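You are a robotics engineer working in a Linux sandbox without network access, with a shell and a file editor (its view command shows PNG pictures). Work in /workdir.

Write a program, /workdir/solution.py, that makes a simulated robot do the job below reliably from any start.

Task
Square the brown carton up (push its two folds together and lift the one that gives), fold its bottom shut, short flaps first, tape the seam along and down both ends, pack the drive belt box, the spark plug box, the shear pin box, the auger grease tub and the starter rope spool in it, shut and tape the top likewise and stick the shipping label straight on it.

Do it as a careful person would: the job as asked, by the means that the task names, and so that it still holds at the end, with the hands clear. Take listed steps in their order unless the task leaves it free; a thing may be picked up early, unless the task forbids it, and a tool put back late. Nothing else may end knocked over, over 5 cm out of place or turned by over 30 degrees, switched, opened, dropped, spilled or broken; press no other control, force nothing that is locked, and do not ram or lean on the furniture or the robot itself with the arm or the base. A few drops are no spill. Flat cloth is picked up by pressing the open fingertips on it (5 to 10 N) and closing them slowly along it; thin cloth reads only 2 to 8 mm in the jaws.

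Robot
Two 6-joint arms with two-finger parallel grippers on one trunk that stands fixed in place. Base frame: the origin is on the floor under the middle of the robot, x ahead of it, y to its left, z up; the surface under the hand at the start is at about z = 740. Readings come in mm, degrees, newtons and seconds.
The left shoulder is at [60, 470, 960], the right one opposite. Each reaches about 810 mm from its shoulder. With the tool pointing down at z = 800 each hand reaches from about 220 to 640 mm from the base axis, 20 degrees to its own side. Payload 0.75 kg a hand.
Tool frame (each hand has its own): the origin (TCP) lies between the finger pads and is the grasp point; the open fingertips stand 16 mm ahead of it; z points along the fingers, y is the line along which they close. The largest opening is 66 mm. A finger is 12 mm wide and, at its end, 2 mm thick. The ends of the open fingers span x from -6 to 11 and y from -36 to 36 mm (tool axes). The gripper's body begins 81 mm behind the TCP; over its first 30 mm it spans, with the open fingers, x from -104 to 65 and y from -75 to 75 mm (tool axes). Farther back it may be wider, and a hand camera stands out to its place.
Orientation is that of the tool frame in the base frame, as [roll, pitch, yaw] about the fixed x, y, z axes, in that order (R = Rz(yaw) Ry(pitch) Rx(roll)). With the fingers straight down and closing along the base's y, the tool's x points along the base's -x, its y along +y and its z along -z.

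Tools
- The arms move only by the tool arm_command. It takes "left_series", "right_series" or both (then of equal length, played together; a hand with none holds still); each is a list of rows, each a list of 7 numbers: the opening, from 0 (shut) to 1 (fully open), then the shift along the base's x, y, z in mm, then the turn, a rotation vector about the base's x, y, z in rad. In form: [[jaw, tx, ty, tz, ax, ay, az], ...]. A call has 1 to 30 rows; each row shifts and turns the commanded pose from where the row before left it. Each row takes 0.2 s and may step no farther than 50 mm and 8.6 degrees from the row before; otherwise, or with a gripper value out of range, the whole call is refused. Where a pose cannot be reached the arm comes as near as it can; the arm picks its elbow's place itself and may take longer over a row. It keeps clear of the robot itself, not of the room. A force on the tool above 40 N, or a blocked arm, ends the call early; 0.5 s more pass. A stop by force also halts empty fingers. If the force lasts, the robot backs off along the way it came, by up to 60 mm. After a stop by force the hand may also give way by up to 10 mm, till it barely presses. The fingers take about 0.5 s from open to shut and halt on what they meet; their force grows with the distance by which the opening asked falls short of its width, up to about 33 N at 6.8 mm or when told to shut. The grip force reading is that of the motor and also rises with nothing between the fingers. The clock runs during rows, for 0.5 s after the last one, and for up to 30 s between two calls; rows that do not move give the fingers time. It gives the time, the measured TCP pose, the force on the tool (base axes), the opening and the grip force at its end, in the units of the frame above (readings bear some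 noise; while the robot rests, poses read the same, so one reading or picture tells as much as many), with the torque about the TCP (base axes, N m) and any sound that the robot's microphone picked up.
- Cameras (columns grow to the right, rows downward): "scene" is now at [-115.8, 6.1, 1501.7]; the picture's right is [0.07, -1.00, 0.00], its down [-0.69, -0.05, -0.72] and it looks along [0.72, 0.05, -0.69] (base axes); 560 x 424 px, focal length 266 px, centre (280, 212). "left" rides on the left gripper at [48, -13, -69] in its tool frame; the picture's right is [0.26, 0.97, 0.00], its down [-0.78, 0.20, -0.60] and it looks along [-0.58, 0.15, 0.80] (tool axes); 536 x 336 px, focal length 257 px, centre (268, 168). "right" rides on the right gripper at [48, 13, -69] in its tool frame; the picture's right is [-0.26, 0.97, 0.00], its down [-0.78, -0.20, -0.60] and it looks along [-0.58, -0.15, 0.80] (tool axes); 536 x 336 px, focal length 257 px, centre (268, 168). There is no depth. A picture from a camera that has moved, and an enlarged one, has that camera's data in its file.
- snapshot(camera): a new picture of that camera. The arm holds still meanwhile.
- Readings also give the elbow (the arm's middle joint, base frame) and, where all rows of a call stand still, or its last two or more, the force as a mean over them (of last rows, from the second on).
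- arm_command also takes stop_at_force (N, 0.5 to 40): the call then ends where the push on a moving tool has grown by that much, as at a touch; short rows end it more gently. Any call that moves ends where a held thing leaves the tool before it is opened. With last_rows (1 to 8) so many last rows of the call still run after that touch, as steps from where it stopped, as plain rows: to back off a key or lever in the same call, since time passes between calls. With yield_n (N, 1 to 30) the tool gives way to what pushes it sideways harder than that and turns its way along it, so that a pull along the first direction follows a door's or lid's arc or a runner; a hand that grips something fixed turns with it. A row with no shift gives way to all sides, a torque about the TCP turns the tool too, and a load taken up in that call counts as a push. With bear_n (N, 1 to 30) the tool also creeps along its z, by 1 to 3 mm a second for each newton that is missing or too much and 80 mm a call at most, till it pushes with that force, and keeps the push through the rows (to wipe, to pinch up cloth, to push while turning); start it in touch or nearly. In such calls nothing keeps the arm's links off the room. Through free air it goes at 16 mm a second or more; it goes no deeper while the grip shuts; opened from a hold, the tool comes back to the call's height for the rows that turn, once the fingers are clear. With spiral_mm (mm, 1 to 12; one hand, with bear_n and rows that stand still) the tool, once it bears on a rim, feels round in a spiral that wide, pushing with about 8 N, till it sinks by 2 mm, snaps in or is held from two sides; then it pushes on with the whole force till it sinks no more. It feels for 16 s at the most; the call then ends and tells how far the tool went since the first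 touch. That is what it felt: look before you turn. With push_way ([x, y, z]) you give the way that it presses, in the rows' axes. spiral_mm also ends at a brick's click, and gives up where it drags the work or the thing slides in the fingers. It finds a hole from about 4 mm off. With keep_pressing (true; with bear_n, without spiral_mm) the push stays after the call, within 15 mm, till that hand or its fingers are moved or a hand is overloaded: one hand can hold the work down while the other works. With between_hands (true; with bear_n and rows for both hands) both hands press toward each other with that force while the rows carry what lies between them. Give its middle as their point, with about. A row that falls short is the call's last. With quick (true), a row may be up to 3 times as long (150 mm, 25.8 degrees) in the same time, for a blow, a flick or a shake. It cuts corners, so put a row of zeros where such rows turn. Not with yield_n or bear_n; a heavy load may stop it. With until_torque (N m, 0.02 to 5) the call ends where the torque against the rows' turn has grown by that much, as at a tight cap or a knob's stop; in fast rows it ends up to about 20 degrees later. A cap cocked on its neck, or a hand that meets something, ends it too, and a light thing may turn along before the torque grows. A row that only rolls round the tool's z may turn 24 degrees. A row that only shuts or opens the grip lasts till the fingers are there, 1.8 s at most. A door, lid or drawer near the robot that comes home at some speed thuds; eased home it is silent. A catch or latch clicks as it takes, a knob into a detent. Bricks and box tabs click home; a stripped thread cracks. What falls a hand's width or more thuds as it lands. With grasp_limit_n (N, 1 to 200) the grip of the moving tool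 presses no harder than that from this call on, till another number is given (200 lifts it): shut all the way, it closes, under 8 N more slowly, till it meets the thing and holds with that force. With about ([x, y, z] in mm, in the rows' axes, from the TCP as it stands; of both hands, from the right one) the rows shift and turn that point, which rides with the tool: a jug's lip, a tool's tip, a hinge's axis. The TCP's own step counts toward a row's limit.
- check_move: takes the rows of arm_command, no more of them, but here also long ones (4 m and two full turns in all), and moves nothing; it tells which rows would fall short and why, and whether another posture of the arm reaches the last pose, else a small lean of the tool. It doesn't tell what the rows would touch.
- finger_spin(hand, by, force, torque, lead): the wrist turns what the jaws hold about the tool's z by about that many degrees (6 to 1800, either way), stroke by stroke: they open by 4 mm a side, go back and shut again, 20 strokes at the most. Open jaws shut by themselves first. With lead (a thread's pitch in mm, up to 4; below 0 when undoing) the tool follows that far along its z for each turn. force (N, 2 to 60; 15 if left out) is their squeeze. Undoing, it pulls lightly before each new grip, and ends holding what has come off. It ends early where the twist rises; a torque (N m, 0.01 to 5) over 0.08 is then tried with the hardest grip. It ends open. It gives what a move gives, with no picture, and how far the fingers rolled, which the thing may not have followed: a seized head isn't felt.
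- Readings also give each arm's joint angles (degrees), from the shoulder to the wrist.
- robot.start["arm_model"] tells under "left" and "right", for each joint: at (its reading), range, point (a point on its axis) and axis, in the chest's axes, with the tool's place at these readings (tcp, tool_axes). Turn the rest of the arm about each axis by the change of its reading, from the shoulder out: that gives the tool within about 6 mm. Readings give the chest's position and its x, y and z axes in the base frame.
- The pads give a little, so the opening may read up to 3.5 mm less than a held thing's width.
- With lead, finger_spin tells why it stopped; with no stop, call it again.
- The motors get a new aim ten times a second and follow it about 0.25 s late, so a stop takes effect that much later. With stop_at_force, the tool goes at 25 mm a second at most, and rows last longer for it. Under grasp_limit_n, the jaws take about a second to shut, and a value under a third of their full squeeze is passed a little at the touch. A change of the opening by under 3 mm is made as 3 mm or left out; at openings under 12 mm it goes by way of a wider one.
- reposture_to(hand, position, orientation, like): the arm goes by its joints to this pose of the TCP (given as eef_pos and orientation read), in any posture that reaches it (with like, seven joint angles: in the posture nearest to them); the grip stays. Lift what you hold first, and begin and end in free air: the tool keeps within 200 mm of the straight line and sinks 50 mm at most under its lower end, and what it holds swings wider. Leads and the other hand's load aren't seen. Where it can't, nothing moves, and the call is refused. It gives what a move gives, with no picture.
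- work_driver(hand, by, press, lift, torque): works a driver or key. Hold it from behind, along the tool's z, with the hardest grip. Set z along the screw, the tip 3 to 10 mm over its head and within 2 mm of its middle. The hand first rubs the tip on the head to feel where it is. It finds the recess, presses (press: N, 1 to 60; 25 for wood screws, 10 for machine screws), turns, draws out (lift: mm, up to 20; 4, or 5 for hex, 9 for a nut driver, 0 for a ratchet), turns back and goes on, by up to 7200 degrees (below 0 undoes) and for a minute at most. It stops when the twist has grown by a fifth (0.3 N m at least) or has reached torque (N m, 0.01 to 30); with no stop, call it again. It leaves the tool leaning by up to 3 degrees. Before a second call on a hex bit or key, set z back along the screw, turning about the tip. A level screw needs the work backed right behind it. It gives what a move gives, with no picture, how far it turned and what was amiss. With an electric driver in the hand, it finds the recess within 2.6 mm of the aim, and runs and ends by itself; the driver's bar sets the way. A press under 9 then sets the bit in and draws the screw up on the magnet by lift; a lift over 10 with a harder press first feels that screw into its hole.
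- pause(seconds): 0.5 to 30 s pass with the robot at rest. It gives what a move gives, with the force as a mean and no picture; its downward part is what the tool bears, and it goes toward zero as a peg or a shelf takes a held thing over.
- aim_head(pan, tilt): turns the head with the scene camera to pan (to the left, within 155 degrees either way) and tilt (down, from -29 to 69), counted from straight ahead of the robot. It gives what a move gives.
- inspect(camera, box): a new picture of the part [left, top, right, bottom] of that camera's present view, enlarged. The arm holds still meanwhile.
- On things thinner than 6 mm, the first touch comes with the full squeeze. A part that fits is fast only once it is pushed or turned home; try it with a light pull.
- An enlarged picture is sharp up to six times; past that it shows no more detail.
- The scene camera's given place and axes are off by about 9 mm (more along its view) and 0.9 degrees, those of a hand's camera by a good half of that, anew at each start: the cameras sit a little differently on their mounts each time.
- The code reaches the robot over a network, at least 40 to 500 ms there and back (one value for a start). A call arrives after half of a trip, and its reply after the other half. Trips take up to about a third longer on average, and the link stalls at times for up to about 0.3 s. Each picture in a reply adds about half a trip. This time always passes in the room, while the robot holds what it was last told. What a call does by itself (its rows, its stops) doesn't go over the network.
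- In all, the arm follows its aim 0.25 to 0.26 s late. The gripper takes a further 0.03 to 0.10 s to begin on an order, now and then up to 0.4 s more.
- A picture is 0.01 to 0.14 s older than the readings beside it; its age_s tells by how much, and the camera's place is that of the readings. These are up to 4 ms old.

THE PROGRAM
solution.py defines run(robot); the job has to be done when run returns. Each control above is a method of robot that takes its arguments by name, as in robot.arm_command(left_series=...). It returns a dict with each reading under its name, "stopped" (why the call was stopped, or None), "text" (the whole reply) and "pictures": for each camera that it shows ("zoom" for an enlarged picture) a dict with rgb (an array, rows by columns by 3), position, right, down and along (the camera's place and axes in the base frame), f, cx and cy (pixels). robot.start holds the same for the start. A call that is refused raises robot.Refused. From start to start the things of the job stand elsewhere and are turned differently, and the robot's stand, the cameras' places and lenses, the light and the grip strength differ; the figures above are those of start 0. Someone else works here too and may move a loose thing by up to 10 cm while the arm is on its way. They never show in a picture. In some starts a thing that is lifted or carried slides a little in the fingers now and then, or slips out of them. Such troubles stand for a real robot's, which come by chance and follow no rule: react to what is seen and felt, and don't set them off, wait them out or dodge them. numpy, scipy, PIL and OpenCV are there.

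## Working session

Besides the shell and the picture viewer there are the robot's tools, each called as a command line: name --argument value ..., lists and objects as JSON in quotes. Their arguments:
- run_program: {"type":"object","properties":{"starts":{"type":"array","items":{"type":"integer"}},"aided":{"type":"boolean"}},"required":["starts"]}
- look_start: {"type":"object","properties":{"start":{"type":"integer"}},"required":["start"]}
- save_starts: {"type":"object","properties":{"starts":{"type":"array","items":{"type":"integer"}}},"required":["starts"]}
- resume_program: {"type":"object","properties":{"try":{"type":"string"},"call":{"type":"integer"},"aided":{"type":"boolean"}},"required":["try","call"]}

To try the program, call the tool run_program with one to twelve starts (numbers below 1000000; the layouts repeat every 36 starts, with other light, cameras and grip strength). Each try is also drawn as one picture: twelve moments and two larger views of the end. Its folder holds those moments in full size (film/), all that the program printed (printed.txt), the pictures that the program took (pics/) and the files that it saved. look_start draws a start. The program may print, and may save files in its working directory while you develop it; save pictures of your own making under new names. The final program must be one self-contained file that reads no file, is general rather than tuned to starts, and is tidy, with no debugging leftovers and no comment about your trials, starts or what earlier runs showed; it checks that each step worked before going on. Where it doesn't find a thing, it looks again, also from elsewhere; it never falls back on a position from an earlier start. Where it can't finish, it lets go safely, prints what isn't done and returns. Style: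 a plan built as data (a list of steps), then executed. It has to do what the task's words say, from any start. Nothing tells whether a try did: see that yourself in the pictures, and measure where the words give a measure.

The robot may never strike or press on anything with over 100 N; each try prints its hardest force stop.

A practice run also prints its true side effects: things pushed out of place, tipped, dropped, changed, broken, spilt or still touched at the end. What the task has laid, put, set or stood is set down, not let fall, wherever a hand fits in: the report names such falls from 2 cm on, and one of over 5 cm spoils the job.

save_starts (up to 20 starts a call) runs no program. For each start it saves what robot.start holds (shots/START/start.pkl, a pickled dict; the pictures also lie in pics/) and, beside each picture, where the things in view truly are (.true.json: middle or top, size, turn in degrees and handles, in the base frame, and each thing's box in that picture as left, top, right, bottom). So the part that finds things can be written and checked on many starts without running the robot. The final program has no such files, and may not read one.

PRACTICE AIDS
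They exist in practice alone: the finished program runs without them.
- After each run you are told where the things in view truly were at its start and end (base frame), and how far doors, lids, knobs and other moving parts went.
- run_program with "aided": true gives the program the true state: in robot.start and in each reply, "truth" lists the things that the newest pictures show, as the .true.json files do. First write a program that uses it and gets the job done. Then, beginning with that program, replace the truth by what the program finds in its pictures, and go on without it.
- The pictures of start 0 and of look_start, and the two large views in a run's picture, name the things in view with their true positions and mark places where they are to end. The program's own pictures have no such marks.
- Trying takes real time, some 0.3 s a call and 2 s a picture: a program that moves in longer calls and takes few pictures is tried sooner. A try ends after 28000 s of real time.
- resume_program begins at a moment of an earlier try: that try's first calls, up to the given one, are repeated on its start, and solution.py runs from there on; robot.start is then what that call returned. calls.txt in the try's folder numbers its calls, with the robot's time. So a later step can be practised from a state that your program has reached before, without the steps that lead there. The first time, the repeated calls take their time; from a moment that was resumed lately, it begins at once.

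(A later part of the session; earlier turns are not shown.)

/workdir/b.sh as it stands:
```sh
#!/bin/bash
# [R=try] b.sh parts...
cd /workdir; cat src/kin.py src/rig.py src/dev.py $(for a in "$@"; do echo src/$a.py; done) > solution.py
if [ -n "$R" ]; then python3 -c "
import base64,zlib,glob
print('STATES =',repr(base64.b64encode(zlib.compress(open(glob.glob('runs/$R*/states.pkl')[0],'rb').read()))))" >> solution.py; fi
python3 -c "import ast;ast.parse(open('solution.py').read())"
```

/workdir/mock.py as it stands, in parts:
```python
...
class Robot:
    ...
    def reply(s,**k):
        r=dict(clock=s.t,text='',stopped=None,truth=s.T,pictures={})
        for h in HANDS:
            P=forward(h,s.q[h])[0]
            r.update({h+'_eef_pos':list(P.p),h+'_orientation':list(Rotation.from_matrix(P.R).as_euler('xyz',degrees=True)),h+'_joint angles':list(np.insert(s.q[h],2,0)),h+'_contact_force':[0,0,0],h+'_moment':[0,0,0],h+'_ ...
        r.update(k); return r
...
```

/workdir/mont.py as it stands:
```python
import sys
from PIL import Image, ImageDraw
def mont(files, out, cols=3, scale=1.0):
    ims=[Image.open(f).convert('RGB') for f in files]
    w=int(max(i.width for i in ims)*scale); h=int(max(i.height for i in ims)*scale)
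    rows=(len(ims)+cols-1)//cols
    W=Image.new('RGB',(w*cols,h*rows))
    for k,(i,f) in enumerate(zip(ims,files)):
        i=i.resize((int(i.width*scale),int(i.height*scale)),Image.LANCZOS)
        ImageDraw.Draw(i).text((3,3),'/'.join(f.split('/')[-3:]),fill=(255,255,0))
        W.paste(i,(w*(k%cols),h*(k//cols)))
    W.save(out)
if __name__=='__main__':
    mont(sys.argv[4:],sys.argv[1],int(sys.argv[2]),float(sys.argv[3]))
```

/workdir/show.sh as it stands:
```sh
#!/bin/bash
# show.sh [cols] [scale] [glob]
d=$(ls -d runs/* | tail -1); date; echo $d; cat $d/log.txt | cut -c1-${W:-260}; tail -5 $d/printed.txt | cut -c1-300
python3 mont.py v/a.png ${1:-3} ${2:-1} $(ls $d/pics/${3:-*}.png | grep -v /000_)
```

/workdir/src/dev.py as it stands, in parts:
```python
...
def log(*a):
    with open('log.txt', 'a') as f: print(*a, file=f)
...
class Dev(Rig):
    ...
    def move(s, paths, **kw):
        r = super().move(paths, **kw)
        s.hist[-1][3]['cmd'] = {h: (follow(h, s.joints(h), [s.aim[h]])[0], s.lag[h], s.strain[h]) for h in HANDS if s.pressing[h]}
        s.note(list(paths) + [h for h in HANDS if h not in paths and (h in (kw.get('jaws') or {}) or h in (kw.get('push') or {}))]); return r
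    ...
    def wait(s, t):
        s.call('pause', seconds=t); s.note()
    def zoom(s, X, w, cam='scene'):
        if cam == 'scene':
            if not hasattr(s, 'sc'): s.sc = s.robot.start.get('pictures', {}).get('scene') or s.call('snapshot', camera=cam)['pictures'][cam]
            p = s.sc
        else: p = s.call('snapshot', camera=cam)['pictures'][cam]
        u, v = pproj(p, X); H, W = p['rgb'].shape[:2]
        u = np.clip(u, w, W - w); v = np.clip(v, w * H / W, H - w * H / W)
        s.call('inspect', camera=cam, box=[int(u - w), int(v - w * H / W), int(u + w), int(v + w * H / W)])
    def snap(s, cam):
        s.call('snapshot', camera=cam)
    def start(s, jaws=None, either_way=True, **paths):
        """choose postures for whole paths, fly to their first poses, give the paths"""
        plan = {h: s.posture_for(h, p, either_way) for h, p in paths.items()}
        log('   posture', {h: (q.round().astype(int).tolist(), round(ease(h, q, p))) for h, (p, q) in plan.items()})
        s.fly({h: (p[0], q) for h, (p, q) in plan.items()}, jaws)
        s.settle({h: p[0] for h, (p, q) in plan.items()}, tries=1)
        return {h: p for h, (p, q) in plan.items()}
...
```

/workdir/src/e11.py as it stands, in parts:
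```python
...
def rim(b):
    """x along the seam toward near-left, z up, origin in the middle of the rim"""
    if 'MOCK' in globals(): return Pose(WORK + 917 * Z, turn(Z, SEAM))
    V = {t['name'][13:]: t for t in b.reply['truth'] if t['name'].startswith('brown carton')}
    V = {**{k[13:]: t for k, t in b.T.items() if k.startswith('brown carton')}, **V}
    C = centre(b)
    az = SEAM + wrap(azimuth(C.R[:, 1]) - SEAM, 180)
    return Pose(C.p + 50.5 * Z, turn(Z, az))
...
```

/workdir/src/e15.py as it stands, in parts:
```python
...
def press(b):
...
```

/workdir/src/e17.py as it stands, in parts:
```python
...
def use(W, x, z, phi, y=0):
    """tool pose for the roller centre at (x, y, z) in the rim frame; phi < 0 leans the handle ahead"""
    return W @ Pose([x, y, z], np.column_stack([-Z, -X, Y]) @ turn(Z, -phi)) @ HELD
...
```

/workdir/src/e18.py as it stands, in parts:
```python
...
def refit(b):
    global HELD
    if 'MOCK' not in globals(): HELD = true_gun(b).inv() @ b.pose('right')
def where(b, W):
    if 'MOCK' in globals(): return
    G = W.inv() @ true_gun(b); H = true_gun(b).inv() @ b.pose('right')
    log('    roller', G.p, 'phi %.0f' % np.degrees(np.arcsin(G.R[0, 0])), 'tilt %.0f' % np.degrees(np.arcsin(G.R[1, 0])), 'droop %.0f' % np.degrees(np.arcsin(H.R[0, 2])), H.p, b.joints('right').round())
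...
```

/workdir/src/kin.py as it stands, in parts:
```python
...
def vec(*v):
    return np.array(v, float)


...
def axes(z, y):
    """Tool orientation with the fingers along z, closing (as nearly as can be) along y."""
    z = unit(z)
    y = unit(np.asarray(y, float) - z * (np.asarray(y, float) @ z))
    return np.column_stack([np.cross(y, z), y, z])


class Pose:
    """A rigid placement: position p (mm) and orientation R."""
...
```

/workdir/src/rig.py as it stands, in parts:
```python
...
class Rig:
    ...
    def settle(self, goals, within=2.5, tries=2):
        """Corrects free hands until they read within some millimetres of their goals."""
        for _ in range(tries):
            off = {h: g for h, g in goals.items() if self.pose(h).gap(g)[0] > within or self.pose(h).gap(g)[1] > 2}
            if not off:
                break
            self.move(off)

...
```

```bash
cd /workdir && ./show.sh 2 1.3 '*zoom'
```

```text
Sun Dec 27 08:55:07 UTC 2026
runs/056_start22
state of 255.8
#0 t256 start || BBF=90 FBF=90 LW=89 car 375 5 866 y143 t90 gun 236 -178 1178 y-26 t91
#1 t258 start
#2 t259 look |r 239 -276 1242 e 0 -1 3 F 2 2 -1 w22 || BBF=90 FBF=90 LW=89 car 375 5 866 y143 t90 gun 255 -296 1182 y-16 t92
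#3 t261 look |l 492 -53 1010 e 3 -2 2 F 6 -5 -1 w0 || BBF=90 FBF=90 LW=89 RBF=90 car 375 5 866 y143 t90 gun 254 -296 1182 y-17 t92
   posture {'left': ([37, 36, 72, -122, -48, -83], 16)}
#4 t266 look |l 469 2 965 e -3 3 0 F 2 -2 -2 w0 || BBF=90 FBF=90 LW=89 RBF=90 RW=89 car 375 5 866 y143 t90 gun 254 -297 1181 y-18 t92
#5 t267 look |l 473 -2 969 e 1 -1 4 F 8 -6 0 w0
#6 t272 look |l 351 -160 915 e 43 11 35 F 22 -10 9 w0 || BBF=90 FBF=90 LW=89 RBF=90 RW=89 car 339 -124 894 y102 t98 gun 254 -297 1181 y-18 t92
#7 t274 look |l 326 -138 929 e -22 -7 -11 F 14 -10 6 w0 || BBF=90 FBF=90 LW=90 RBF=90 RW=90 car 326 -123 921 y102 t109 gun 254 -298 1181 y-18 t92
#8 t276 look |l 450 94 1006 e -21 -4 -19 F 0 0 -4 w0 || BBF=90 FBF=90 LW=90 RBF=90 RW=90 car 366 -86 866 y114 t90 gun 254 -298 1181 y-18 t92
```

View /workdir/v/a.png

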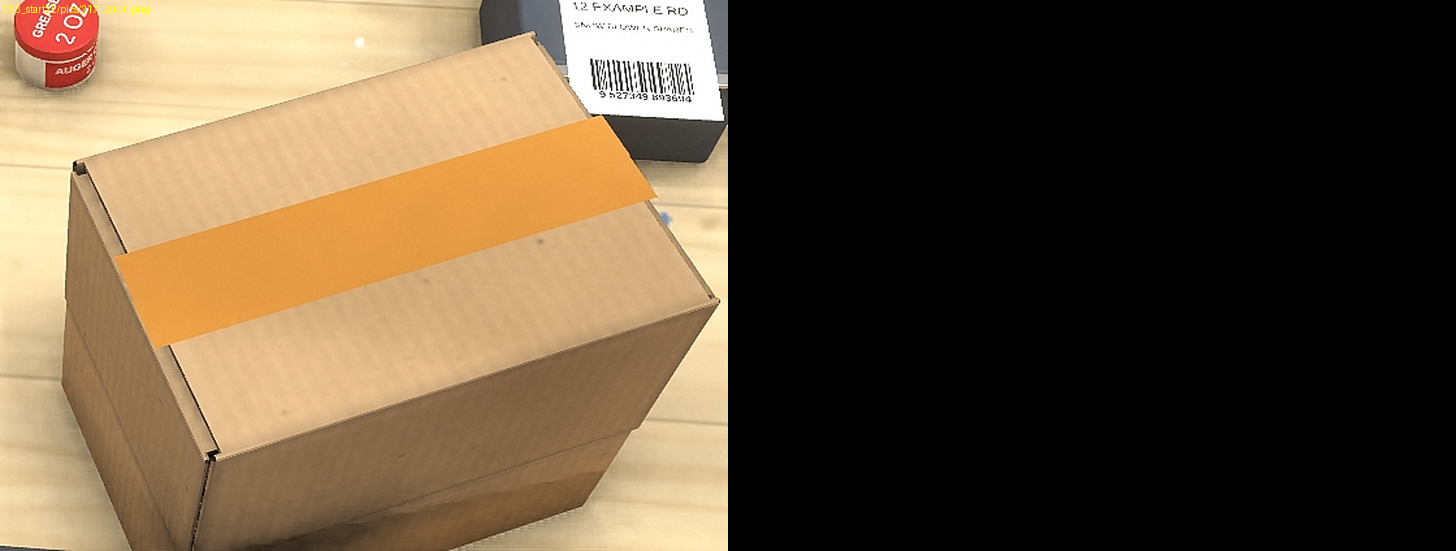

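```bash
cd /workdir && python3 -c "
from PIL import Image
import glob
im=Image.open(glob.glob('runs/056_start22/pics/*zoom.png')[0]); 
a=im.crop((420,60,540,180)).resize((600,600),Image.LANCZOS); b=im.crop((60,170,180,290)).resize((600,600),Image.LANCZOS)
o=Image.new('RGB',(1200,600)); o.paste(a,(0,0)); o.paste(b,(600,0)); o.save('v/a.png')"
```

```text
(no output)
```

View /workdir/v/a.png

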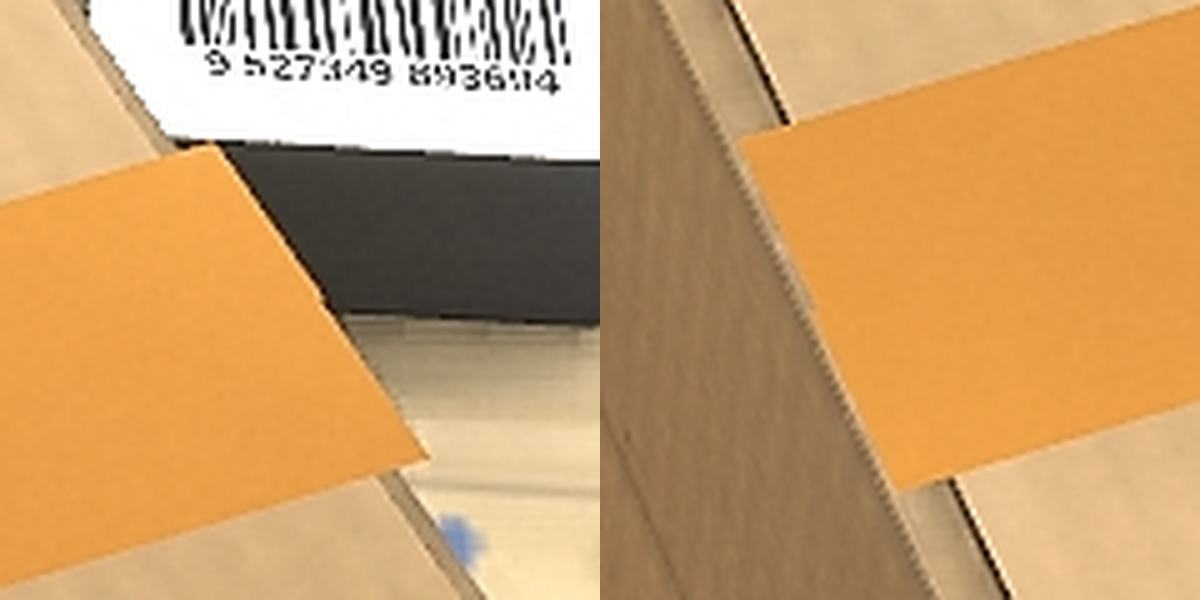

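```bash
cd /workdir && cat > src/e20.py <<'EOF'
def run(robot):
    b = Dev(robot); b.wait(0.5)
    if 'MOCK' in globals():
        press(b); b.start(either_way=False, right=[use(rim(b), -175, 50, 0), use(rim(b), -125, -60, 0), use(rim(b), 0, 14, -10)])
    W = rim(b); m = W.R[:, 0]; L = 125.2
    b.move({}, push={'left': -20 * Z}, rest=1)
    for phi in (45, 70):
        refit(b); b.tag = f'beside {phi}'
        b.move({'right': use(W, -L - 20, -60, phi)}, step=15); refit(b); b.settle({'right': use(W, -L - 20, -60, phi)}); where(b, W)
        b.tag = 'touch'; b.move({'right': use(W, -L, -60, phi)}, step=5, push={'right': 9 * m}, rest=2); where(b, W)
        for z in (-40, -20, 0):
            b.tag = f'up {z}'; b.move({'right': use(W, -L, z, phi)}, step=4, push={'right': 9 * m}); where(b, W)
        b.tag = 'off'; b.move({'right': use(W, -L - 30, 20, phi)}, step=6); where(b, W)
        b.zoom(W @ vec(-L, 0, 0), 46); b.snap('left')
EOF
R=048 ./b.sh e11 e15 e17 e18 e20; python3 mock.py 22 2>&1 | tail -4
```

```text
beside 45 {'r.slack': 14}
up 0 {'r.slack': 12}
time 24 tags 7
```

resume_program --try "048_start22" --call 117 --aided true

```text
start 22: the program ran to its end; ended at 214 s after 22 calls; force stops 1, the hardest at 40 N; side effects: spares back bottom is still touched; spares front bottom is still touched; spares gun is still touched; picture: runs/057_start22/film.png
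truly, at the start (base frame, mm): drive belt box middle [562.0, 139.0, 753.0], turned -174.0 degrees; brown carton inside top [325.0, 70.0, 818.0], turned -90.0 degrees; spark plug box middle [374.0, 417.0, 752.0], turned 113.0 degrees; shear pin box middle [587.0, 270.0, 754.0], turned -155.0 degrees; auger grease tub middle [540.0, 34.0, 758.0], turned -16.0 degrees; starter rope spool middle [289.0, 379.0, 755.0], turned -103.0 degrees; shipping label middle [515.0, -275.0, 815.0], turned -90.0 degrees; brown carton back bottom flap middle [281.0, -80.0, 751.0], turned to 0.0 degrees (shut 90.0, open 0.0); brown carton back wall middle [370.0, -80.0, 751.0], turned to 178.0 degrees (shut 90.0, open 0.0); brown carton front bottom flap middle [281.0, 70.0, 742.0], turned to 0.0 degrees (shut 90.0, open 0.0); brown carton left bottom flap middle [285.0, 105.0, 748.0], turned to 0.0 degrees (shut 90.0, open 0.0); brown carton back top flap middle [459.0, -80.0, 751.0], turned to 0.0 degrees (shut 90.0, open 0.0); brown carton left wall middle [370.0, 105.0, 748.0], turned to 2.0 degrees (shut 90.0, open 0.0); brown carton front top flap middle [459.0, 70.0, 742.0], turned to 0.0 degrees (shut 90.0, open 0.0); brown carton left top flap middle [455.0, 105.0, 748.0], turned to 0.0 degrees (shut 90.0, open 0.0); label feeder middle [541.0, -275.0, 777.0], turned -90.0 degrees
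truly, at the end (base frame, mm): brown carton middle [376.0, 6.0, 866.0], turned 143.0 degrees; drive belt box middle [562.0, 139.0, 753.0], turned -174.0 degrees; brown carton inside top [330.0, -56.0, 911.0], turned 143.0 degrees; spark plug box middle [374.0, 417.0, 752.0], turned 113.0 degrees; starter rope spool middle [289.0, 379.0, 755.0], turned -103.0 degrees; shipping label middle [515.0, -275.0, 815.0], turned -90.0 degrees; brown carton right bottom flap middle [270.0, -12.0, 914.0], turned to 89.4 degrees (shut 90.0, open 0.0); brown carton front bottom flap middle [353.0, -25.0, 920.0], turned to 85.8 degrees (shut 90.0, open 0.0); brown carton back bottom flap middle [306.0, -86.0, 922.0], turned to 83.2 degrees (shut 90.0, open 0.0); red tape gun middle [584.0, -255.0, 939.0], turned 158.0 degrees; brown carton right wall middle [240.0, 11.0, 866.0], turned to 89.3 degrees (shut 90.0, open 0.0); brown carton back wall middle [283.0, -117.0, 866.0], turned to 90.7 degrees (shut 90.0, open 0.0); brown carton left bottom flap middle [389.0, -99.0, 914.0], turned to 89.5 degrees (shut 90.0, open 0.0); brown carton right top flap middle [240.0, 11.0, 782.0], turned to -0.0 degrees (shut 90.0, open 0.0); brown carton left wall middle [419.0, -122.0, 866.0], turned to 89.3 degrees (shut 90.0, open 0.0); brown carton back top flap middle [283.0, -117.0, 778.0], turned to -0.4 degrees (shut 90.0, open 0.0)
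truly, parts that move: brown carton back bottom flap turns from 90 (shut) to 0 (open) degrees: 0 at the start, 0 to 87.2 on the way, 83.2 at the end; brown carton back wall turns from 90 (shut) to 0 (open) degrees: 178 at the start, 90.6 to 178 on the way, 90.7 at the end; brown carton front bottom flap turns from 90 (shut) to 0 (open) degrees: 0 at the start, 0 to 90.3 on the way, 85.8 at the end; brown carton left bottom flap turns from 90 (shut) to 0 (open) degrees: 0 at the start, 0 to 90 on the way, 89.5 at the end; brown carton back top flap turns from 90 (shut) to 0 (open) degrees: 0 at the start, -0.4 to 0 on the way, -0.4 at the end; brown carton left wall turns from 90 (shut) to 0 (open) degrees: 2 at the start, 2 to 89.4 on the way, 89.3 at the end; brown carton front top flap turns from 90 (shut) to 0 (open) degrees: 0 at the start, 0 to 0 on the way, 0 at the end; brown carton left top flap turns from 90 (shut) to 0 (open) degrees: 0 at the start, 0 to 0 on the way, 0 at the end
```

```bash
cd /workdir && W=170 ./show.sh 2 1.1 '*[mt]' | sed 's/|| .* car/car/'
```

```text
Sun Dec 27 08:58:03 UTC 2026
runs/057_start22
state of 184.0
#0 t185 start car 375 5 866 y143 t90 gun 510 -191 1085 y-157 t88
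#1 t186 start car 375 5 866 y143 t90 gun 510 -191 1085 y-156 t88
#2 t187 start |l 290 -26 941 e -3 6 7 F 2 -4 25 w65 car 375 5 866 y143 t90 gun 509 -191 1085 y-156 t88
#3 t190 beside 45 |r 577 -238 977 e -5 -4 1 F -8 0 -4 w22 car 376 6 866 y143 t90 gun 551 -228 926 y142 t92
#4 t191 beside 45 |r 580 -234 971 e -1 0 0 F -8 -1 -4 w22 car 376 6 866 y143 t90 gun 553 -224 921 y143 t92
    roller [-145.2   -1.7  -60.7] phi 45 tilt -1 droop 52 [-196.    34.8   -8.8] [  8.  42.  60.  57.  81. -41.]
#5 t193 touch |r 562 -217 966 e -2 5 -5 F 12 -2 -4 w22 car 376 6 866 y143 t90 gun 537 -209 915 y145 t91
    roller [-125.3   -0.6  -70.5] phi 43 tilt 1 droop 52 [-195.9   34.7   -8.4] [ 10.  39.  65.  57.  79. -42.]
#6 t195 up -40 |r 562 -215 984 e -2 7 -7 F 3 -1 -8 w22 car 376 6 866 y143 t90 gun 537 -208 933 y145 t91
    roller [-126.    -0.6  -54.9] phi 42 tilt 1 droop 52 [-196.3   34.7   -8.9] [ 10.  39.  63.  56.  81. -40.]
#7 t196 up -20 |r 563 -215 1004 e -1 7 -7 F 3 -2 -7 w22 car 376 7 866 y143 t90 gun 537 -208 953 y145 t91
    roller [-126.4    0.5  -35.6] phi 42 tilt 1 droop 52 [-196.5   35.3   -9. ] [ 10.  38.  60.  56.  82. -37.]
#8 t198 up 0 |r 564 -214 1024 e -1 8 -7 F 2 -2 -7 w22 car 376 7 866 y143 t90 gun 537 -207 973 y145 t91
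    roller [-125.4   -1.7  -14.9] phi 42 tilt 1 droop 52 [-197.    35.3   -9.8] [ 10.  38.  57.  56.  84. -34.]
#9 t200 off |r 592 -240 1052 e 3 0 0 F -11 -1 -7 w22 car 376 7 866 y143 t90 gun 564 -233 999 y144 t91
    roller [-162.2    0.    11.8] phi 42 tilt -0 droop 52 [-198.2   34.8  -10.8] [  7.  44.  40.  56.  92. -26.]
#13 t203 beside 70 |r 613 -255 918 e 4 -2 26 F -3 -1 11 w22 car 376 7 866 y143 t90 gun 566 -236 890 y146 t92
#14 t204 beside 70 |r 614 -254 906 e 5 -1 17 F 12 -2 15 w25 car 376 7 866 y143 t90 gun 567 -234 885 y146 t86
#15 t205 beside 70 |r 615 -253 905 e 6 0 17 F 2 -1 28 w25 car 376 7 866 y143 t90 gun 567 -234 884 y146 t85
    roller [-150.1    9.4   -6.7] phi 79 tilt 4 droop 41 [-195.3   38.4   -9.9] [  2.  63.  45.  76.  90. -33.]
#16 t207 touch |r 603 -244 909 e 9 -3 21 F -8 0 0 w24 STOP stopped in row 7 (right hand): the force on the tool passed its limit at 40 N (the reading || BBF=85 FBF=88 LBF
    roller [-144.    15.4  -11.6] phi 76 tilt 7 droop 38 [-186.5   38.2   -7.8] [  3.  58.  53.  75.  88. -38.]
#17 t208 up -40 |r 591 -231 917 e -2 10 9 F 10 0 1 w22 car 376 6 866 y143 t90 gun 555 -224 890 y158 t88
    roller [-136.1   33.5  -28.5] phi 65 tilt 14 droop 34 [-185.    37.4   -6.5] [  5.  57.  54.  75.  89. -37.]
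#18 t210 up -20 |r 589 -230 919 e -5 11 -9 F 0 0 -7 w22 car 376 6 866 y143 t90 gun 553 -224 892 y159 t88
    roller [-134.9   36.4  -27.2] phi 64 tilt 15 droop 34 [-184.1   37.3   -6.5] [  5.  57.  54.  74.  89. -36.]
#19 t212 up 0 |r 590 -230 938 e -4 11 -10 F 1 0 -7 w22 car 376 6 866 y143 t90 gun 554 -224 911 y159 t88
    roller [-136.1   37.1   -9.9] phi 63 tilt 15 droop 34 [-184.6   37.3   -6.3] [  5.  55.  53.  74.  90. -33.]
#20 t214 off |r 621 -261 968 e 4 -3 -1 F -12 0 -4 w22 car 376 6 866 y143 t90 gun 584 -255 939 y158 t88
    roller [-177.4   38.    14.8] phi 64 tilt 13 droop 34 [-186.5   37.7   -7.8] [  2.  60.  37.  74.  94. -24.]
```

View /workdir/v/a.png

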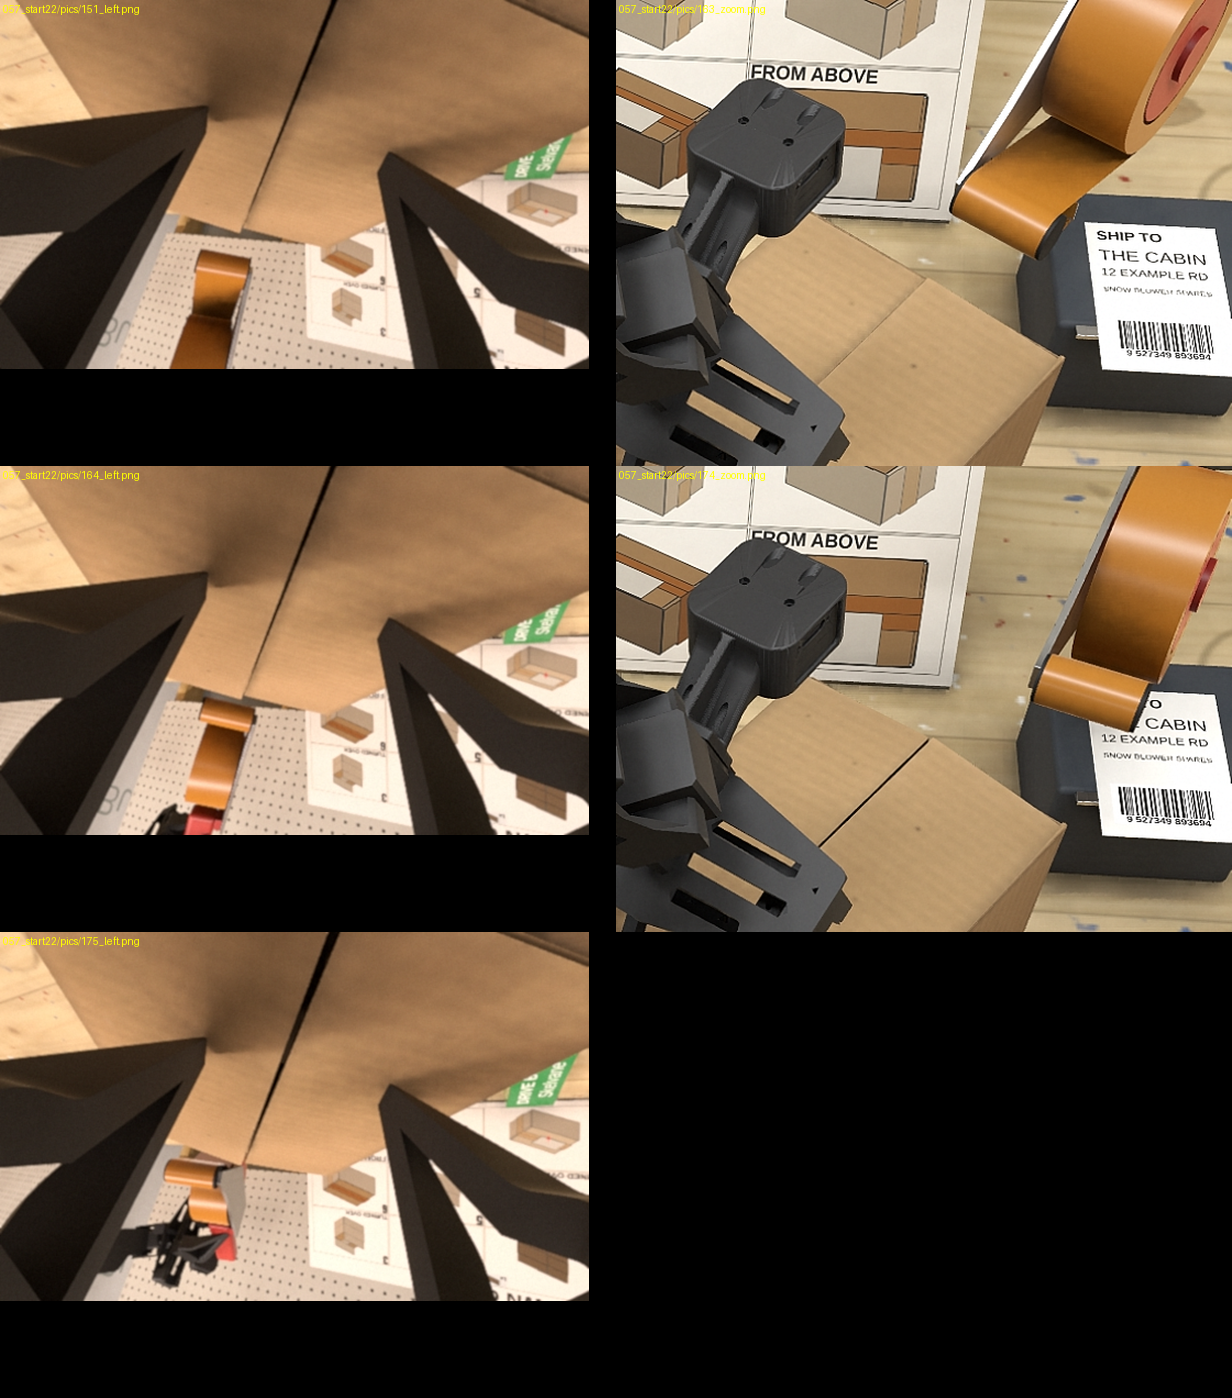

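```bash
cd /workdir && grep -c heard runs/057_start22/log.txt; grep heard runs/057_start22/log.txt | sed 's/|.*heard/heard/'; for r in 049 050 051 052 053; do echo $r; grep heard runs/${r}_start22/log.txt | sed 's/|.*heard/heard/' | tr '\n' ';'; echo; done; ls runs/*/pics/*.png | wc -l; ls v
```

```text
0
049
#7 t197 along -80 heard: rip;#9 t199 along -50 heard: rip;#11 t201 along -15 heard: rip;#21 t217 along 20 heard: rip;#22 t219 along 50 heard: rip, rip;#23 t221 along 80 heard: rip;#24 t224 along 108 heard: rip;
050
#8 t249 away 85.2 110 heard: snap;
051
#14 t247 away 85.2 100 heard: snap;
052

053
#14 t251 away 85.2 100 heard: snap;
379
a.png
```

```bash
cd /workdir && for r in 050 051 053; do echo $r; sed 's/|| .* car/car/' runs/${r}_start22/log.txt | cut -c1-150 | head -32; done
```

```text
050
state of 241.8
#0 t242 start car 382 0 866 y145 t90 gun 206 34 1087 y-40 t89
#1 t243 start car 382 0 866 y145 t90 gun 206 34 1088 y-40 t89
#4 t245 away 165.2 60 |r 209 43 1178 e 4 2 -2 F 0 0 -7 w22 car 382 0 866 y145 t90 gun 227 15 1116 y-48 t88
    roller [161.6   3.6  51.7] phi -9 tilt 2 droop 51 [-208.4   30.7  -10.6] [ 83.  19.  49. -24.  81.  21.]
#6 t247 away 135.2 90 |r 230 24 1212 e -1 1 1 F 0 0 -6 w22 car 382 0 866 y145 t90 gun 247 -2 1149 y-45 t88
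    roller [136.8   5.7  84.9] phi -9 tilt 1 droop 51 [-208.3   31.4  -10.4] [ 79.  18.  43. -22.  85.  16.]
#8 t249 away 85.2 110 |r 273 -5 1230 e 2 0 -1 F 1 1 -7 w22 car 382 0 866 y145 t90 gun 290 -31 1167 y-46 t88 heard: snap
    roller [ 87.    4.  103.3] phi -8 tilt 1 droop 51 [-208.1   30.9  -10.2] [ 72.  16.  42. -18.  86.   9.]
#10 t251 away 85.2 110 |r 252 -140 1240 e 0 -2 10 F 1 5 0 w22 car 382 0 866 y145 t90 gun 268 -164 1178 y-35 t90
    roller [ 29.6 122.8 114.4] phi -8 tilt -0 droop 51 [-207.1   32.5  -10.6] [ 68. -13.  78. -15.  78.   7.]
051
state of 226.4
#0 t226 start car 375 6 866 y143 t90 gun 173 55 1054 y-38 t88
#1 t228 start car 375 6 866 y143 t90 gun 172 55 1050 y-38 t88
#2 t228 start |l 378 -12 918 e -6 2 -13 F 0 0 17 w0
#3 t230 down -10 |r 142 103 1075 e 10 -1 0 F -4 8 -2 w22 car 375 6 866 y143 t90 gun 184 59 1038 y-38 t89
    roller [125.7  -4.4 -17.1] phi -42 tilt 0 droop 49 [-209.5   30.5   -9.5] [ 99.  42.  41. -59.  91.  24.]
#4 t231 down -20 |r 142 104 1062 e 10 -1 -4 F -4 13 -1 w22 car 375 6 866 y143 t90 gun 184 59 1025 y-38 t89
    roller [125.2  -3.5 -29.8] phi -43 tilt 1 droop 48 [-209.5   30.7   -9.3] [ 99.  42.  44. -60.  90.  26.]
#5 t233 down -32 |r 142 104 1049 e 10 -1 -5 F -4 11 -3 w22 car 375 6 866 y143 t90 gun 184 58 1012 y-38 t89
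    roller [124.6  -2.6 -42.8] phi -43 tilt 1 droop 48 [-209.9   30.3   -9.9] [ 99.  42.  47. -60.  88.  29.]
#6 t234 down -44 |r 142 103 1036 e 10 -1 -5 F -4 13 -2 w23 car 376 6 866 y143 t90 gun 184 58 1000 y-38 t89
    roller [124.6  -2.5 -54.8] phi -43 tilt 1 droop 48 [-209.6   30.1   -9.6] [ 99.  42.  49. -60.  87.  31.]
#7 t236 down -56 |r 142 102 1025 e 10 -2 -5 F -5 11 -1 w23 car 376 5 866 y143 t90 gun 184 57 988 y-38 t89
    roller [124.   -1.7 -66.8] phi -43 tilt 1 droop 49 [-209.8   30.5   -9.7] [ 99.  42.  52. -60.  86.  33.]
#8 t238 off |r 103 122 1037 e -3 -1 0 F 0 -5 -3 w23 car 376 5 866 y143 t90 gun 146 80 1000 y-36 t89
    roller [170.2   0.3 -55.7] phi -42 tilt -1 droop 49 [-209.2   30.5   -9.1] [103.  49.  36. -59.  91.  26.]
#11 t240 away 170.2 -50 |r 151 94 1065 e 0 4 -4 F -1 10 -2 w23 car 376 5 866 y143 t90 gun 180 59 1012 y-39 t89
    roller [183.5  -0.1 -54.7] phi -21 tilt 1 droop 49 [-207.3   28.4   -9.4] [ 95.  30.  57. -44.  77.  36.]
#12 t242 away 170.2 0 |r 180 70 1128 e 1 1 1 F 0 1 -6 w22 car 376 6 866 y143 t90 gun 202 42 1069 y-36 t90
    roller [180.4  -2.7   3.8] phi -12 tilt -0 droop 49 [-206.3   29.    -9.5] [ 89.  21.  58. -35.  74.  32.]
#13 t244 away 165.2 50 |r 200 55 1180 e 1 1 2 F 1 1 -8 w22 car 376 6 866 y143 t90 gun 216 30 1118 y-37 t90
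    roller [174.1  -0.8  55. ] phi -7 tilt -0 droop 49 [-206.6   29.8  -10.3] [ 85.  20.  49. -28.  79.  25.]
#14 t247 away 85.2 100 |r 263 7 1230 e 1 0 1 F 0 1 -6 w22 car 376 5 866 y143 t90 gun 280 -17 1168 y-31 t90 heard: snap
    roller [ 94.4  -4.2 105. ] phi -7 tilt -1 droop 50 [-205.8   30.4   -9.9] [ 75.  16.  45. -22.  82.  14.]
#15 t249 away 85.2 100 |r 220 -154 1240 e -1 -4 11 F 1 5 0 w22 car 376 5 866 y143 t90 gun 236 -176 1179 y-25 t91
#17 t250 left look |l 408 -11 997 e 0 0 -1 F -9 6 -2 w0 car 375 5 866 y143 t90 gun 236 -177 1178 y-25 t91
   posture {'left': ([43, 59, 45, -99, -36, -2], 11)}
#19 t255 left look |l 524 -108 928 e 4 2 -2 F -2 2 -2 w0 car 375 5 866 y143 t90 gun 236 -178 1178 y-26 t91
#20 t256 left look |l 521 -111 929 e 1 -1 -1 F 8 -5 -1 w0
053
state of 226.4
#0 t226 start car 375 6 866 y143 t90 gun 173 55 1054 y-38 t88
#1 t228 start car 375 6 866 y143 t90 gun 172 55 1050 y-38 t88
#2 t228 start |l 377 -10 927 e -2 2 -11 F -1 1 -3 w0 car 375 5 866 y143 t90 gun 172 55 1050 y-38 t88
#3 t232 nudge |r 184 65 1066 e -4 2 -4 F -1 9 -2 w22 car 429 -33 866 y145 t90 gun 229 20 1034 y-36 t89
    roller [124.8  -4.5 -16. ] phi -47 tilt 1 droop 49 [-209.2   31.   -10. ] [ 95.  29.  66. -60.  80.  30.]
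#4 t234 nudge |l 386 -18 917 e -5 1 9 F -4 5 24 w0 car 429 -34 866 y145 t90 gun 229 20 1034 y-36 t89
#5 t237 down -15 |r 160 72 1040 e 8 -6 6 F 0 -6 -5 w22 car 429 -34 866 y145 t90 gun 209 24 1017 y-36 t90
    roller [125.1   3.3 -21.8] phi -55 tilt 1 droop 48 [-210.6   30.9   -9.7] [ 99.  35.  65. -68.  86.  32.]
#6 t239 down -30 |r 159 72 1025 e 8 -6 6 F -2 3 -2 w22 car 429 -34 866 y145 t90 gun 209 25 1002 y-36 t90
    roller [125.5   0.3 -36.7] phi -55 tilt 0 droop 49 [-210.4   30.8   -9.8] [ 99.  36.  67. -69.  85.  34.]
#7 t240 down -45 |r 159 73 1011 e 7 -5 7 F -3 3 -2 w22 car 429 -34 866 y145 t90 gun 208 25 988 y-36 t90
    roller [126.8   2.1 -51. ] phi -55 tilt 0 droop 48 [-210.1   30.4  -10.1] [ 99.  37.  68. -69.  84.  36.]
#8 t242 off |r 152 76 1026 e 0 -1 0 F 0 2 -7 w22 car 429 -34 866 y145 t90 gun 198 32 994 y-35 t89
    roller [159.1   1.5 -57. ] phi -46 tilt -0 droop 49 [-209.1   29.9  -10.1] [ 99.  34.  67. -63.  81.  35.]
#11 t244 away 170.2 -50 |r 202 44 1073 e 0 1 3 F -1 8 -2 w22 car 429 -34 866 y145 t90 gun 232 11 1020 y-35 t90
    roller [183.9  -0.7 -46.7] phi -20 tilt 0 droop 49 [-206.2   28.6   -9.4] [ 88.  17.  77. -44.  66.  35.]
#12 t246 away 170.2 0 |r 232 23 1128 e 1 1 1 F 0 0 -7 w22 car 429 -34 866 y145 t90 gun 254 -3 1069 y-34 t90
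    roller [182.9  -2.7   4. ] phi -11 tilt -1 droop 50 [-205.6   29.7   -9.5] [ 81.  11.  73. -31.  65.  26.]
#13 t248 away 165.2 50 |r 251 10 1178 e 1 1 0 F 0 1 -8 w22 car 429 -34 866 y145 t90 gun 269 -13 1117 y-32 t90
    roller [175.8  -4.1  54.1] phi -7 tilt -1 droop 50 [-204.9   30.    -9.8] [ 76.  10.  64. -23.  70.  18.]
#14 t251 away 85.2 100 |r 318 -38 1230 e 2 -1 2 F -3 -6 -9 w22 car 429 -34 866 y145 t90 gun 335 -60 1169 y-25 t91 heard: snap
    roller [ 94.7  -2.9 106.1] phi -7 tilt -1 droop 49 [-205.3   31.4   -9.9] [ 65.   9.  55. -15.  76.   4.]
#15 t253 away 85.2 100 |r 279 -196 1237 e -1 -2 9 F 1 3 -1 w22 car 429 -34 866 y145 t90 gun 295 -216 1177 y-20 t92
```

```bash
cd /workdir && cat > src/e21.py <<'EOF'
def run(robot):
    b = Dev(robot)
    b.start(left=[Pose([300, 350, 1000], axes(-Z, Y))], right=[Pose([300, -350, 1000], axes(-Z, Y))], either_way=False)
    b.snap('scene'); b.sc = b.reply['pictures']['scene']
    c = vec(*b.T['leaflet']['centre'])
    for dy in (70, -70):
        for dz in (60, -60):
            b.zoom(c + vec(dz * 0.3, dy, dz), 32)
EOF
./b.sh e21
```

```text
(no output)
```

run_program --starts '[22]' --aided true

```text
start 22: the program crashed; ended at 4 s after 3 calls; force stops 0; side effects: none; picture: runs/058_start22/film.png
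truly, at the start (base frame, mm): drive belt box middle [562.0, 139.0, 753.0], turned -174.0 degrees; brown carton inside top [325.0, 70.0, 818.0], turned -90.0 degrees; spark plug box middle [374.0, 417.0, 752.0], turned 113.0 degrees; shear pin box middle [587.0, 270.0, 754.0], turned -155.0 degrees; auger grease tub middle [540.0, 34.0, 758.0], turned -16.0 degrees; starter rope spool middle [289.0, 379.0, 755.0], turned -103.0 degrees; shipping label middle [515.0, -275.0, 815.0], turned -90.0 degrees; brown carton back bottom flap middle [281.0, -80.0, 751.0], turned to 0.0 degrees (shut 90.0, open 0.0); brown carton back wall middle [370.0, -80.0, 751.0], turned to 178.0 degrees (shut 90.0, open 0.0); brown carton front bottom flap middle [281.0, 70.0, 742.0], turned to 0.0 degrees (shut 90.0, open 0.0); brown carton left bottom flap middle [285.0, 105.0, 748.0], turned to 0.0 degrees (shut 90.0, open 0.0); brown carton back top flap middle [459.0, -80.0, 751.0], turned to 0.0 degrees (shut 90.0, open 0.0); brown carton left wall middle [370.0, 105.0, 748.0], turned to 2.0 degrees (shut 90.0, open 0.0); brown carton front top flap middle [459.0, 70.0, 742.0], turned to 0.0 degrees (shut 90.0, open 0.0); brown carton left top flap middle [455.0, 105.0, 748.0], turned to 0.0 degrees (shut 90.0, open 0.0); label feeder middle [541.0, -275.0, 777.0], turned -90.0 degrees
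truly, at the end (base frame, mm): drive belt box middle [562.0, 139.0, 753.0], turned -174.0 degrees; brown carton inside top [325.0, 70.0, 818.0], turned -90.0 degrees; spark plug box middle [374.0, 417.0, 752.0], turned 113.0 degrees; shear pin box middle [587.0, 270.0, 754.0], turned -155.0 degrees; auger grease tub middle [540.0, 34.0, 758.0], turned -16.0 degrees; starter rope spool middle [289.0, 379.0, 755.0], turned -103.0 degrees; shipping label middle [515.0, -275.0, 815.0], turned -90.0 degrees; red tape gun middle [374.0, -416.0, 769.0], turned 10.0 degrees; label feeder middle [541.0, -275.0, 777.0], turned -90.0 degrees; brown carton right bottom flap middle [285.0, -115.0, 744.0], turned to -0.0 degrees (shut 90.0, open 0.0); brown carton left bottom flap middle [285.0, 105.0, 748.0], turned to 0.0 degrees (shut 90.0, open 0.0); brown carton right wall middle [370.0, -115.0, 744.0], turned to 2.0 degrees (shut 90.0, open 0.0); brown carton left wall middle [370.0, 105.0, 748.0], turned to 2.0 degrees (shut 90.0, open 0.0); brown carton back bottom flap middle [281.0, -80.0, 751.0], turned to 0.0 degrees (shut 90.0, open 0.0); brown carton back wall middle [370.0, -80.0, 751.0], turned to 178.0 degrees (shut 90.0, open 0.0); brown carton front bottom flap middle [281.0, 70.0, 742.0], turned to 0.0 degrees (shut 90.0, open 0.0)
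truly, parts that move: brown carton back bottom flap turns from 90 (shut) to 0 (open) degrees: 0 at the start, 0 to 0 on the way, 0 at the end; brown carton back wall turns from 90 (shut) to 0 (open) degrees: 178 at the start, 178 to 178 on the way, 178 at the end; brown carton front bottom flap turns from 90 (shut) to 0 (open) degrees: 0 at the start, 0 to 0 on the way, 0 at the end; brown carton left bottom flap turns from 90 (shut) to 0 (open) degrees: 0 at the start, 0 to 0 on the way, 0 at the end; brown carton back top flap turns from 90 (shut) to 0 (open) degrees: 0 at the start, 0 to 0 on the way, 0 at the end; brown carton left wall turns from 90 (shut) to 0 (open) degrees: 2 at the start, 2 to 2 on the way, 2 at the end; brown carton front top flap turns from 90 (shut) to 0 (open) degrees: 0 at the start, 0 to 0 on the way, 0 at the end; brown carton left top flap turns from 90 (shut) to 0 (open) degrees: 0 at the start, 0 to 0 on the way, 0 at the end
Traceback (most recent call last):
  File "solution.py", line 432, in run
    c = vec(*b.T['leaflet']['centre'])
             ~~~^^^^^^^^^^^
KeyError: 'leaflet'
```

```bash
cd /workdir && ./show.sh 2 1.3 '*zoom' >/dev/null
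```

```text
ls: cannot access 'runs/058_start22/pics/*zoom.png': No such file or directory
Traceback (most recent call last):
  File "/workdir/mont.py", line 14, in <module>
    mont(sys.argv[4:],sys.argv[1],int(sys.argv[2]),float(sys.argv[3]))
    ~~~~^^^^^^^^^^^^^^^^^^^^^^^^^^^^^^^^^^^^^^^^^^^^^^^^^^^^^^^^^^^^^^
  File "/workdir/mont.py", line 5, in mont
    w=int(max(i.width for i in ims)*scale); h=int(max(i.height for i in ims)*scale)
          ~~~^^^^^^^^^^^^^^^^^^^^^^
ValueError: max() iterable argument is empty
```

View /workdir/v/a.png

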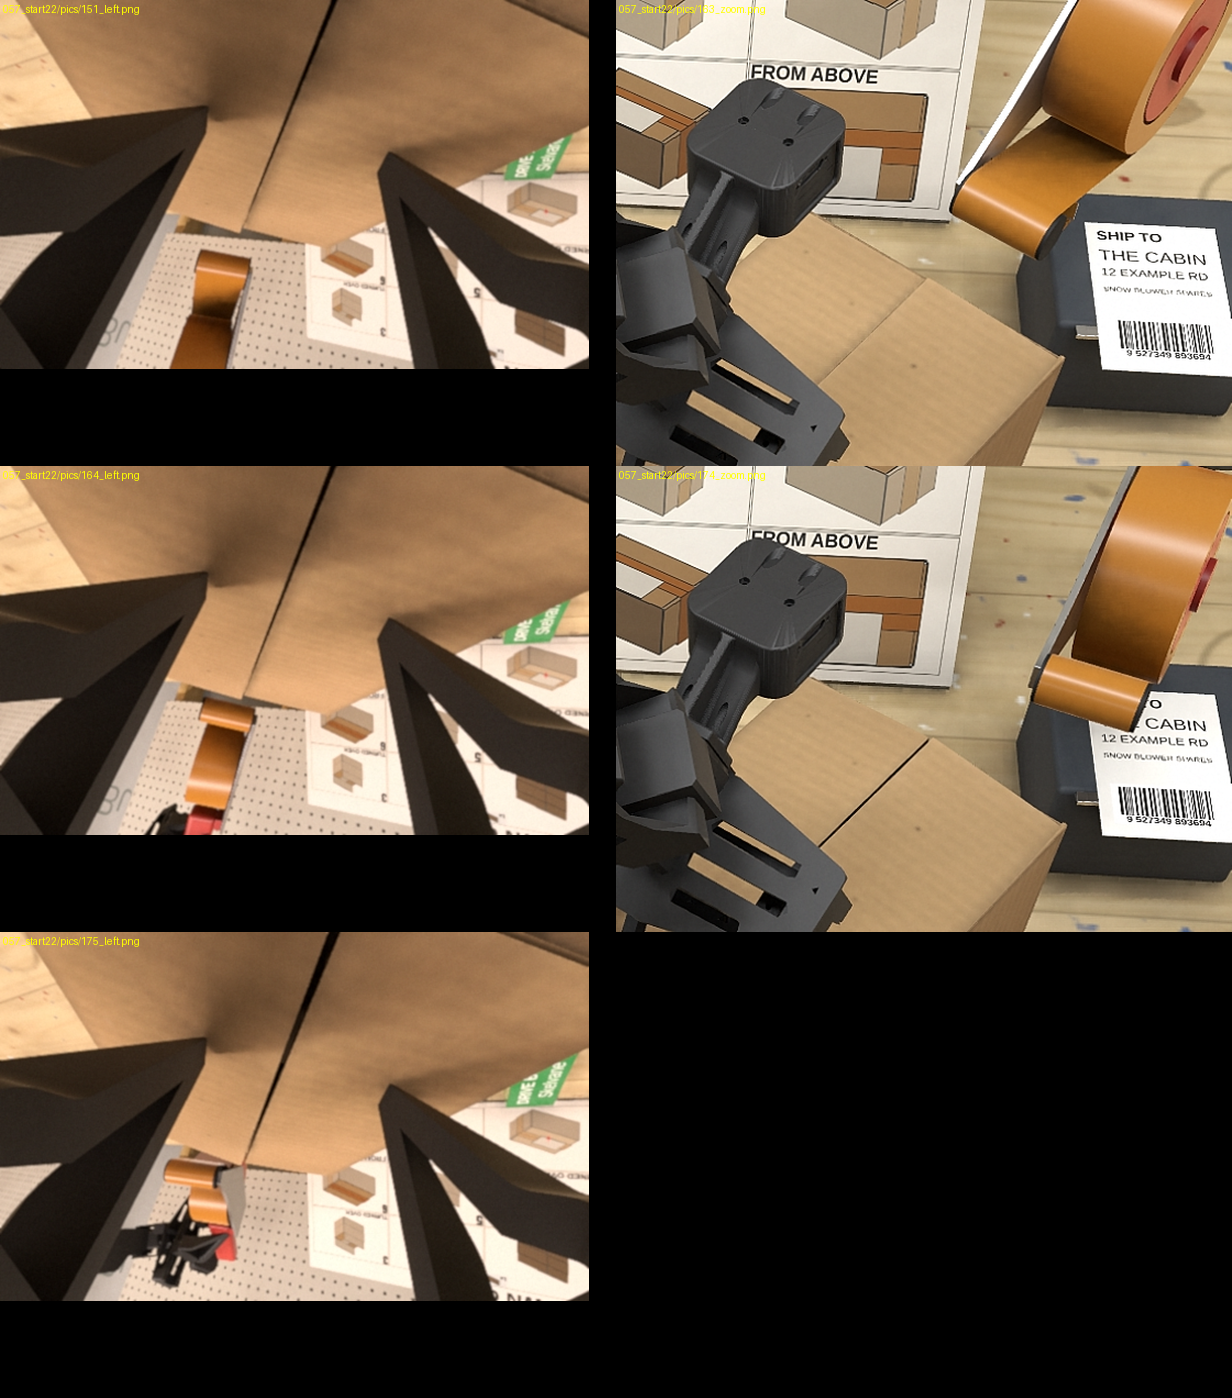

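```bash
cd /workdir && cat > show.sh <<'EOF'
#!/bin/bash
# show.sh [cols] [scale] [glob]
d=$(ls -d runs/* | sort -V | tail -1); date; echo $d; rm -f v/a.png
sed -E 's/\|\| ([A-Z]+=-?[0-9]+ )+/|| /; s/ y-?[0-9]+ t[0-9]+( heard|$)/\1/' $d/log.txt > /tmp/log_short.txt
if [ -n "$FULL" ]; then cut -c1-300 $d/log.txt; else cut -c1-300 /tmp/log_short.txt; fi | tail -${N:-70}; tail -4 $d/printed.txt | cut -c1-300
f=$(ls $d/pics/${3:-*}.png 2>/dev/null | grep -v /000_); [ -n "$f" ] && python3 mont.py v/a.png ${1:-3} ${2:-1} $f
EOF
sed -i "s/vec(\*b.T\['leaflet'\]\['centre'\])/vec(739, 35, 873)/" src/e21.py && ./b.sh e21
```

```text
(no output)
```

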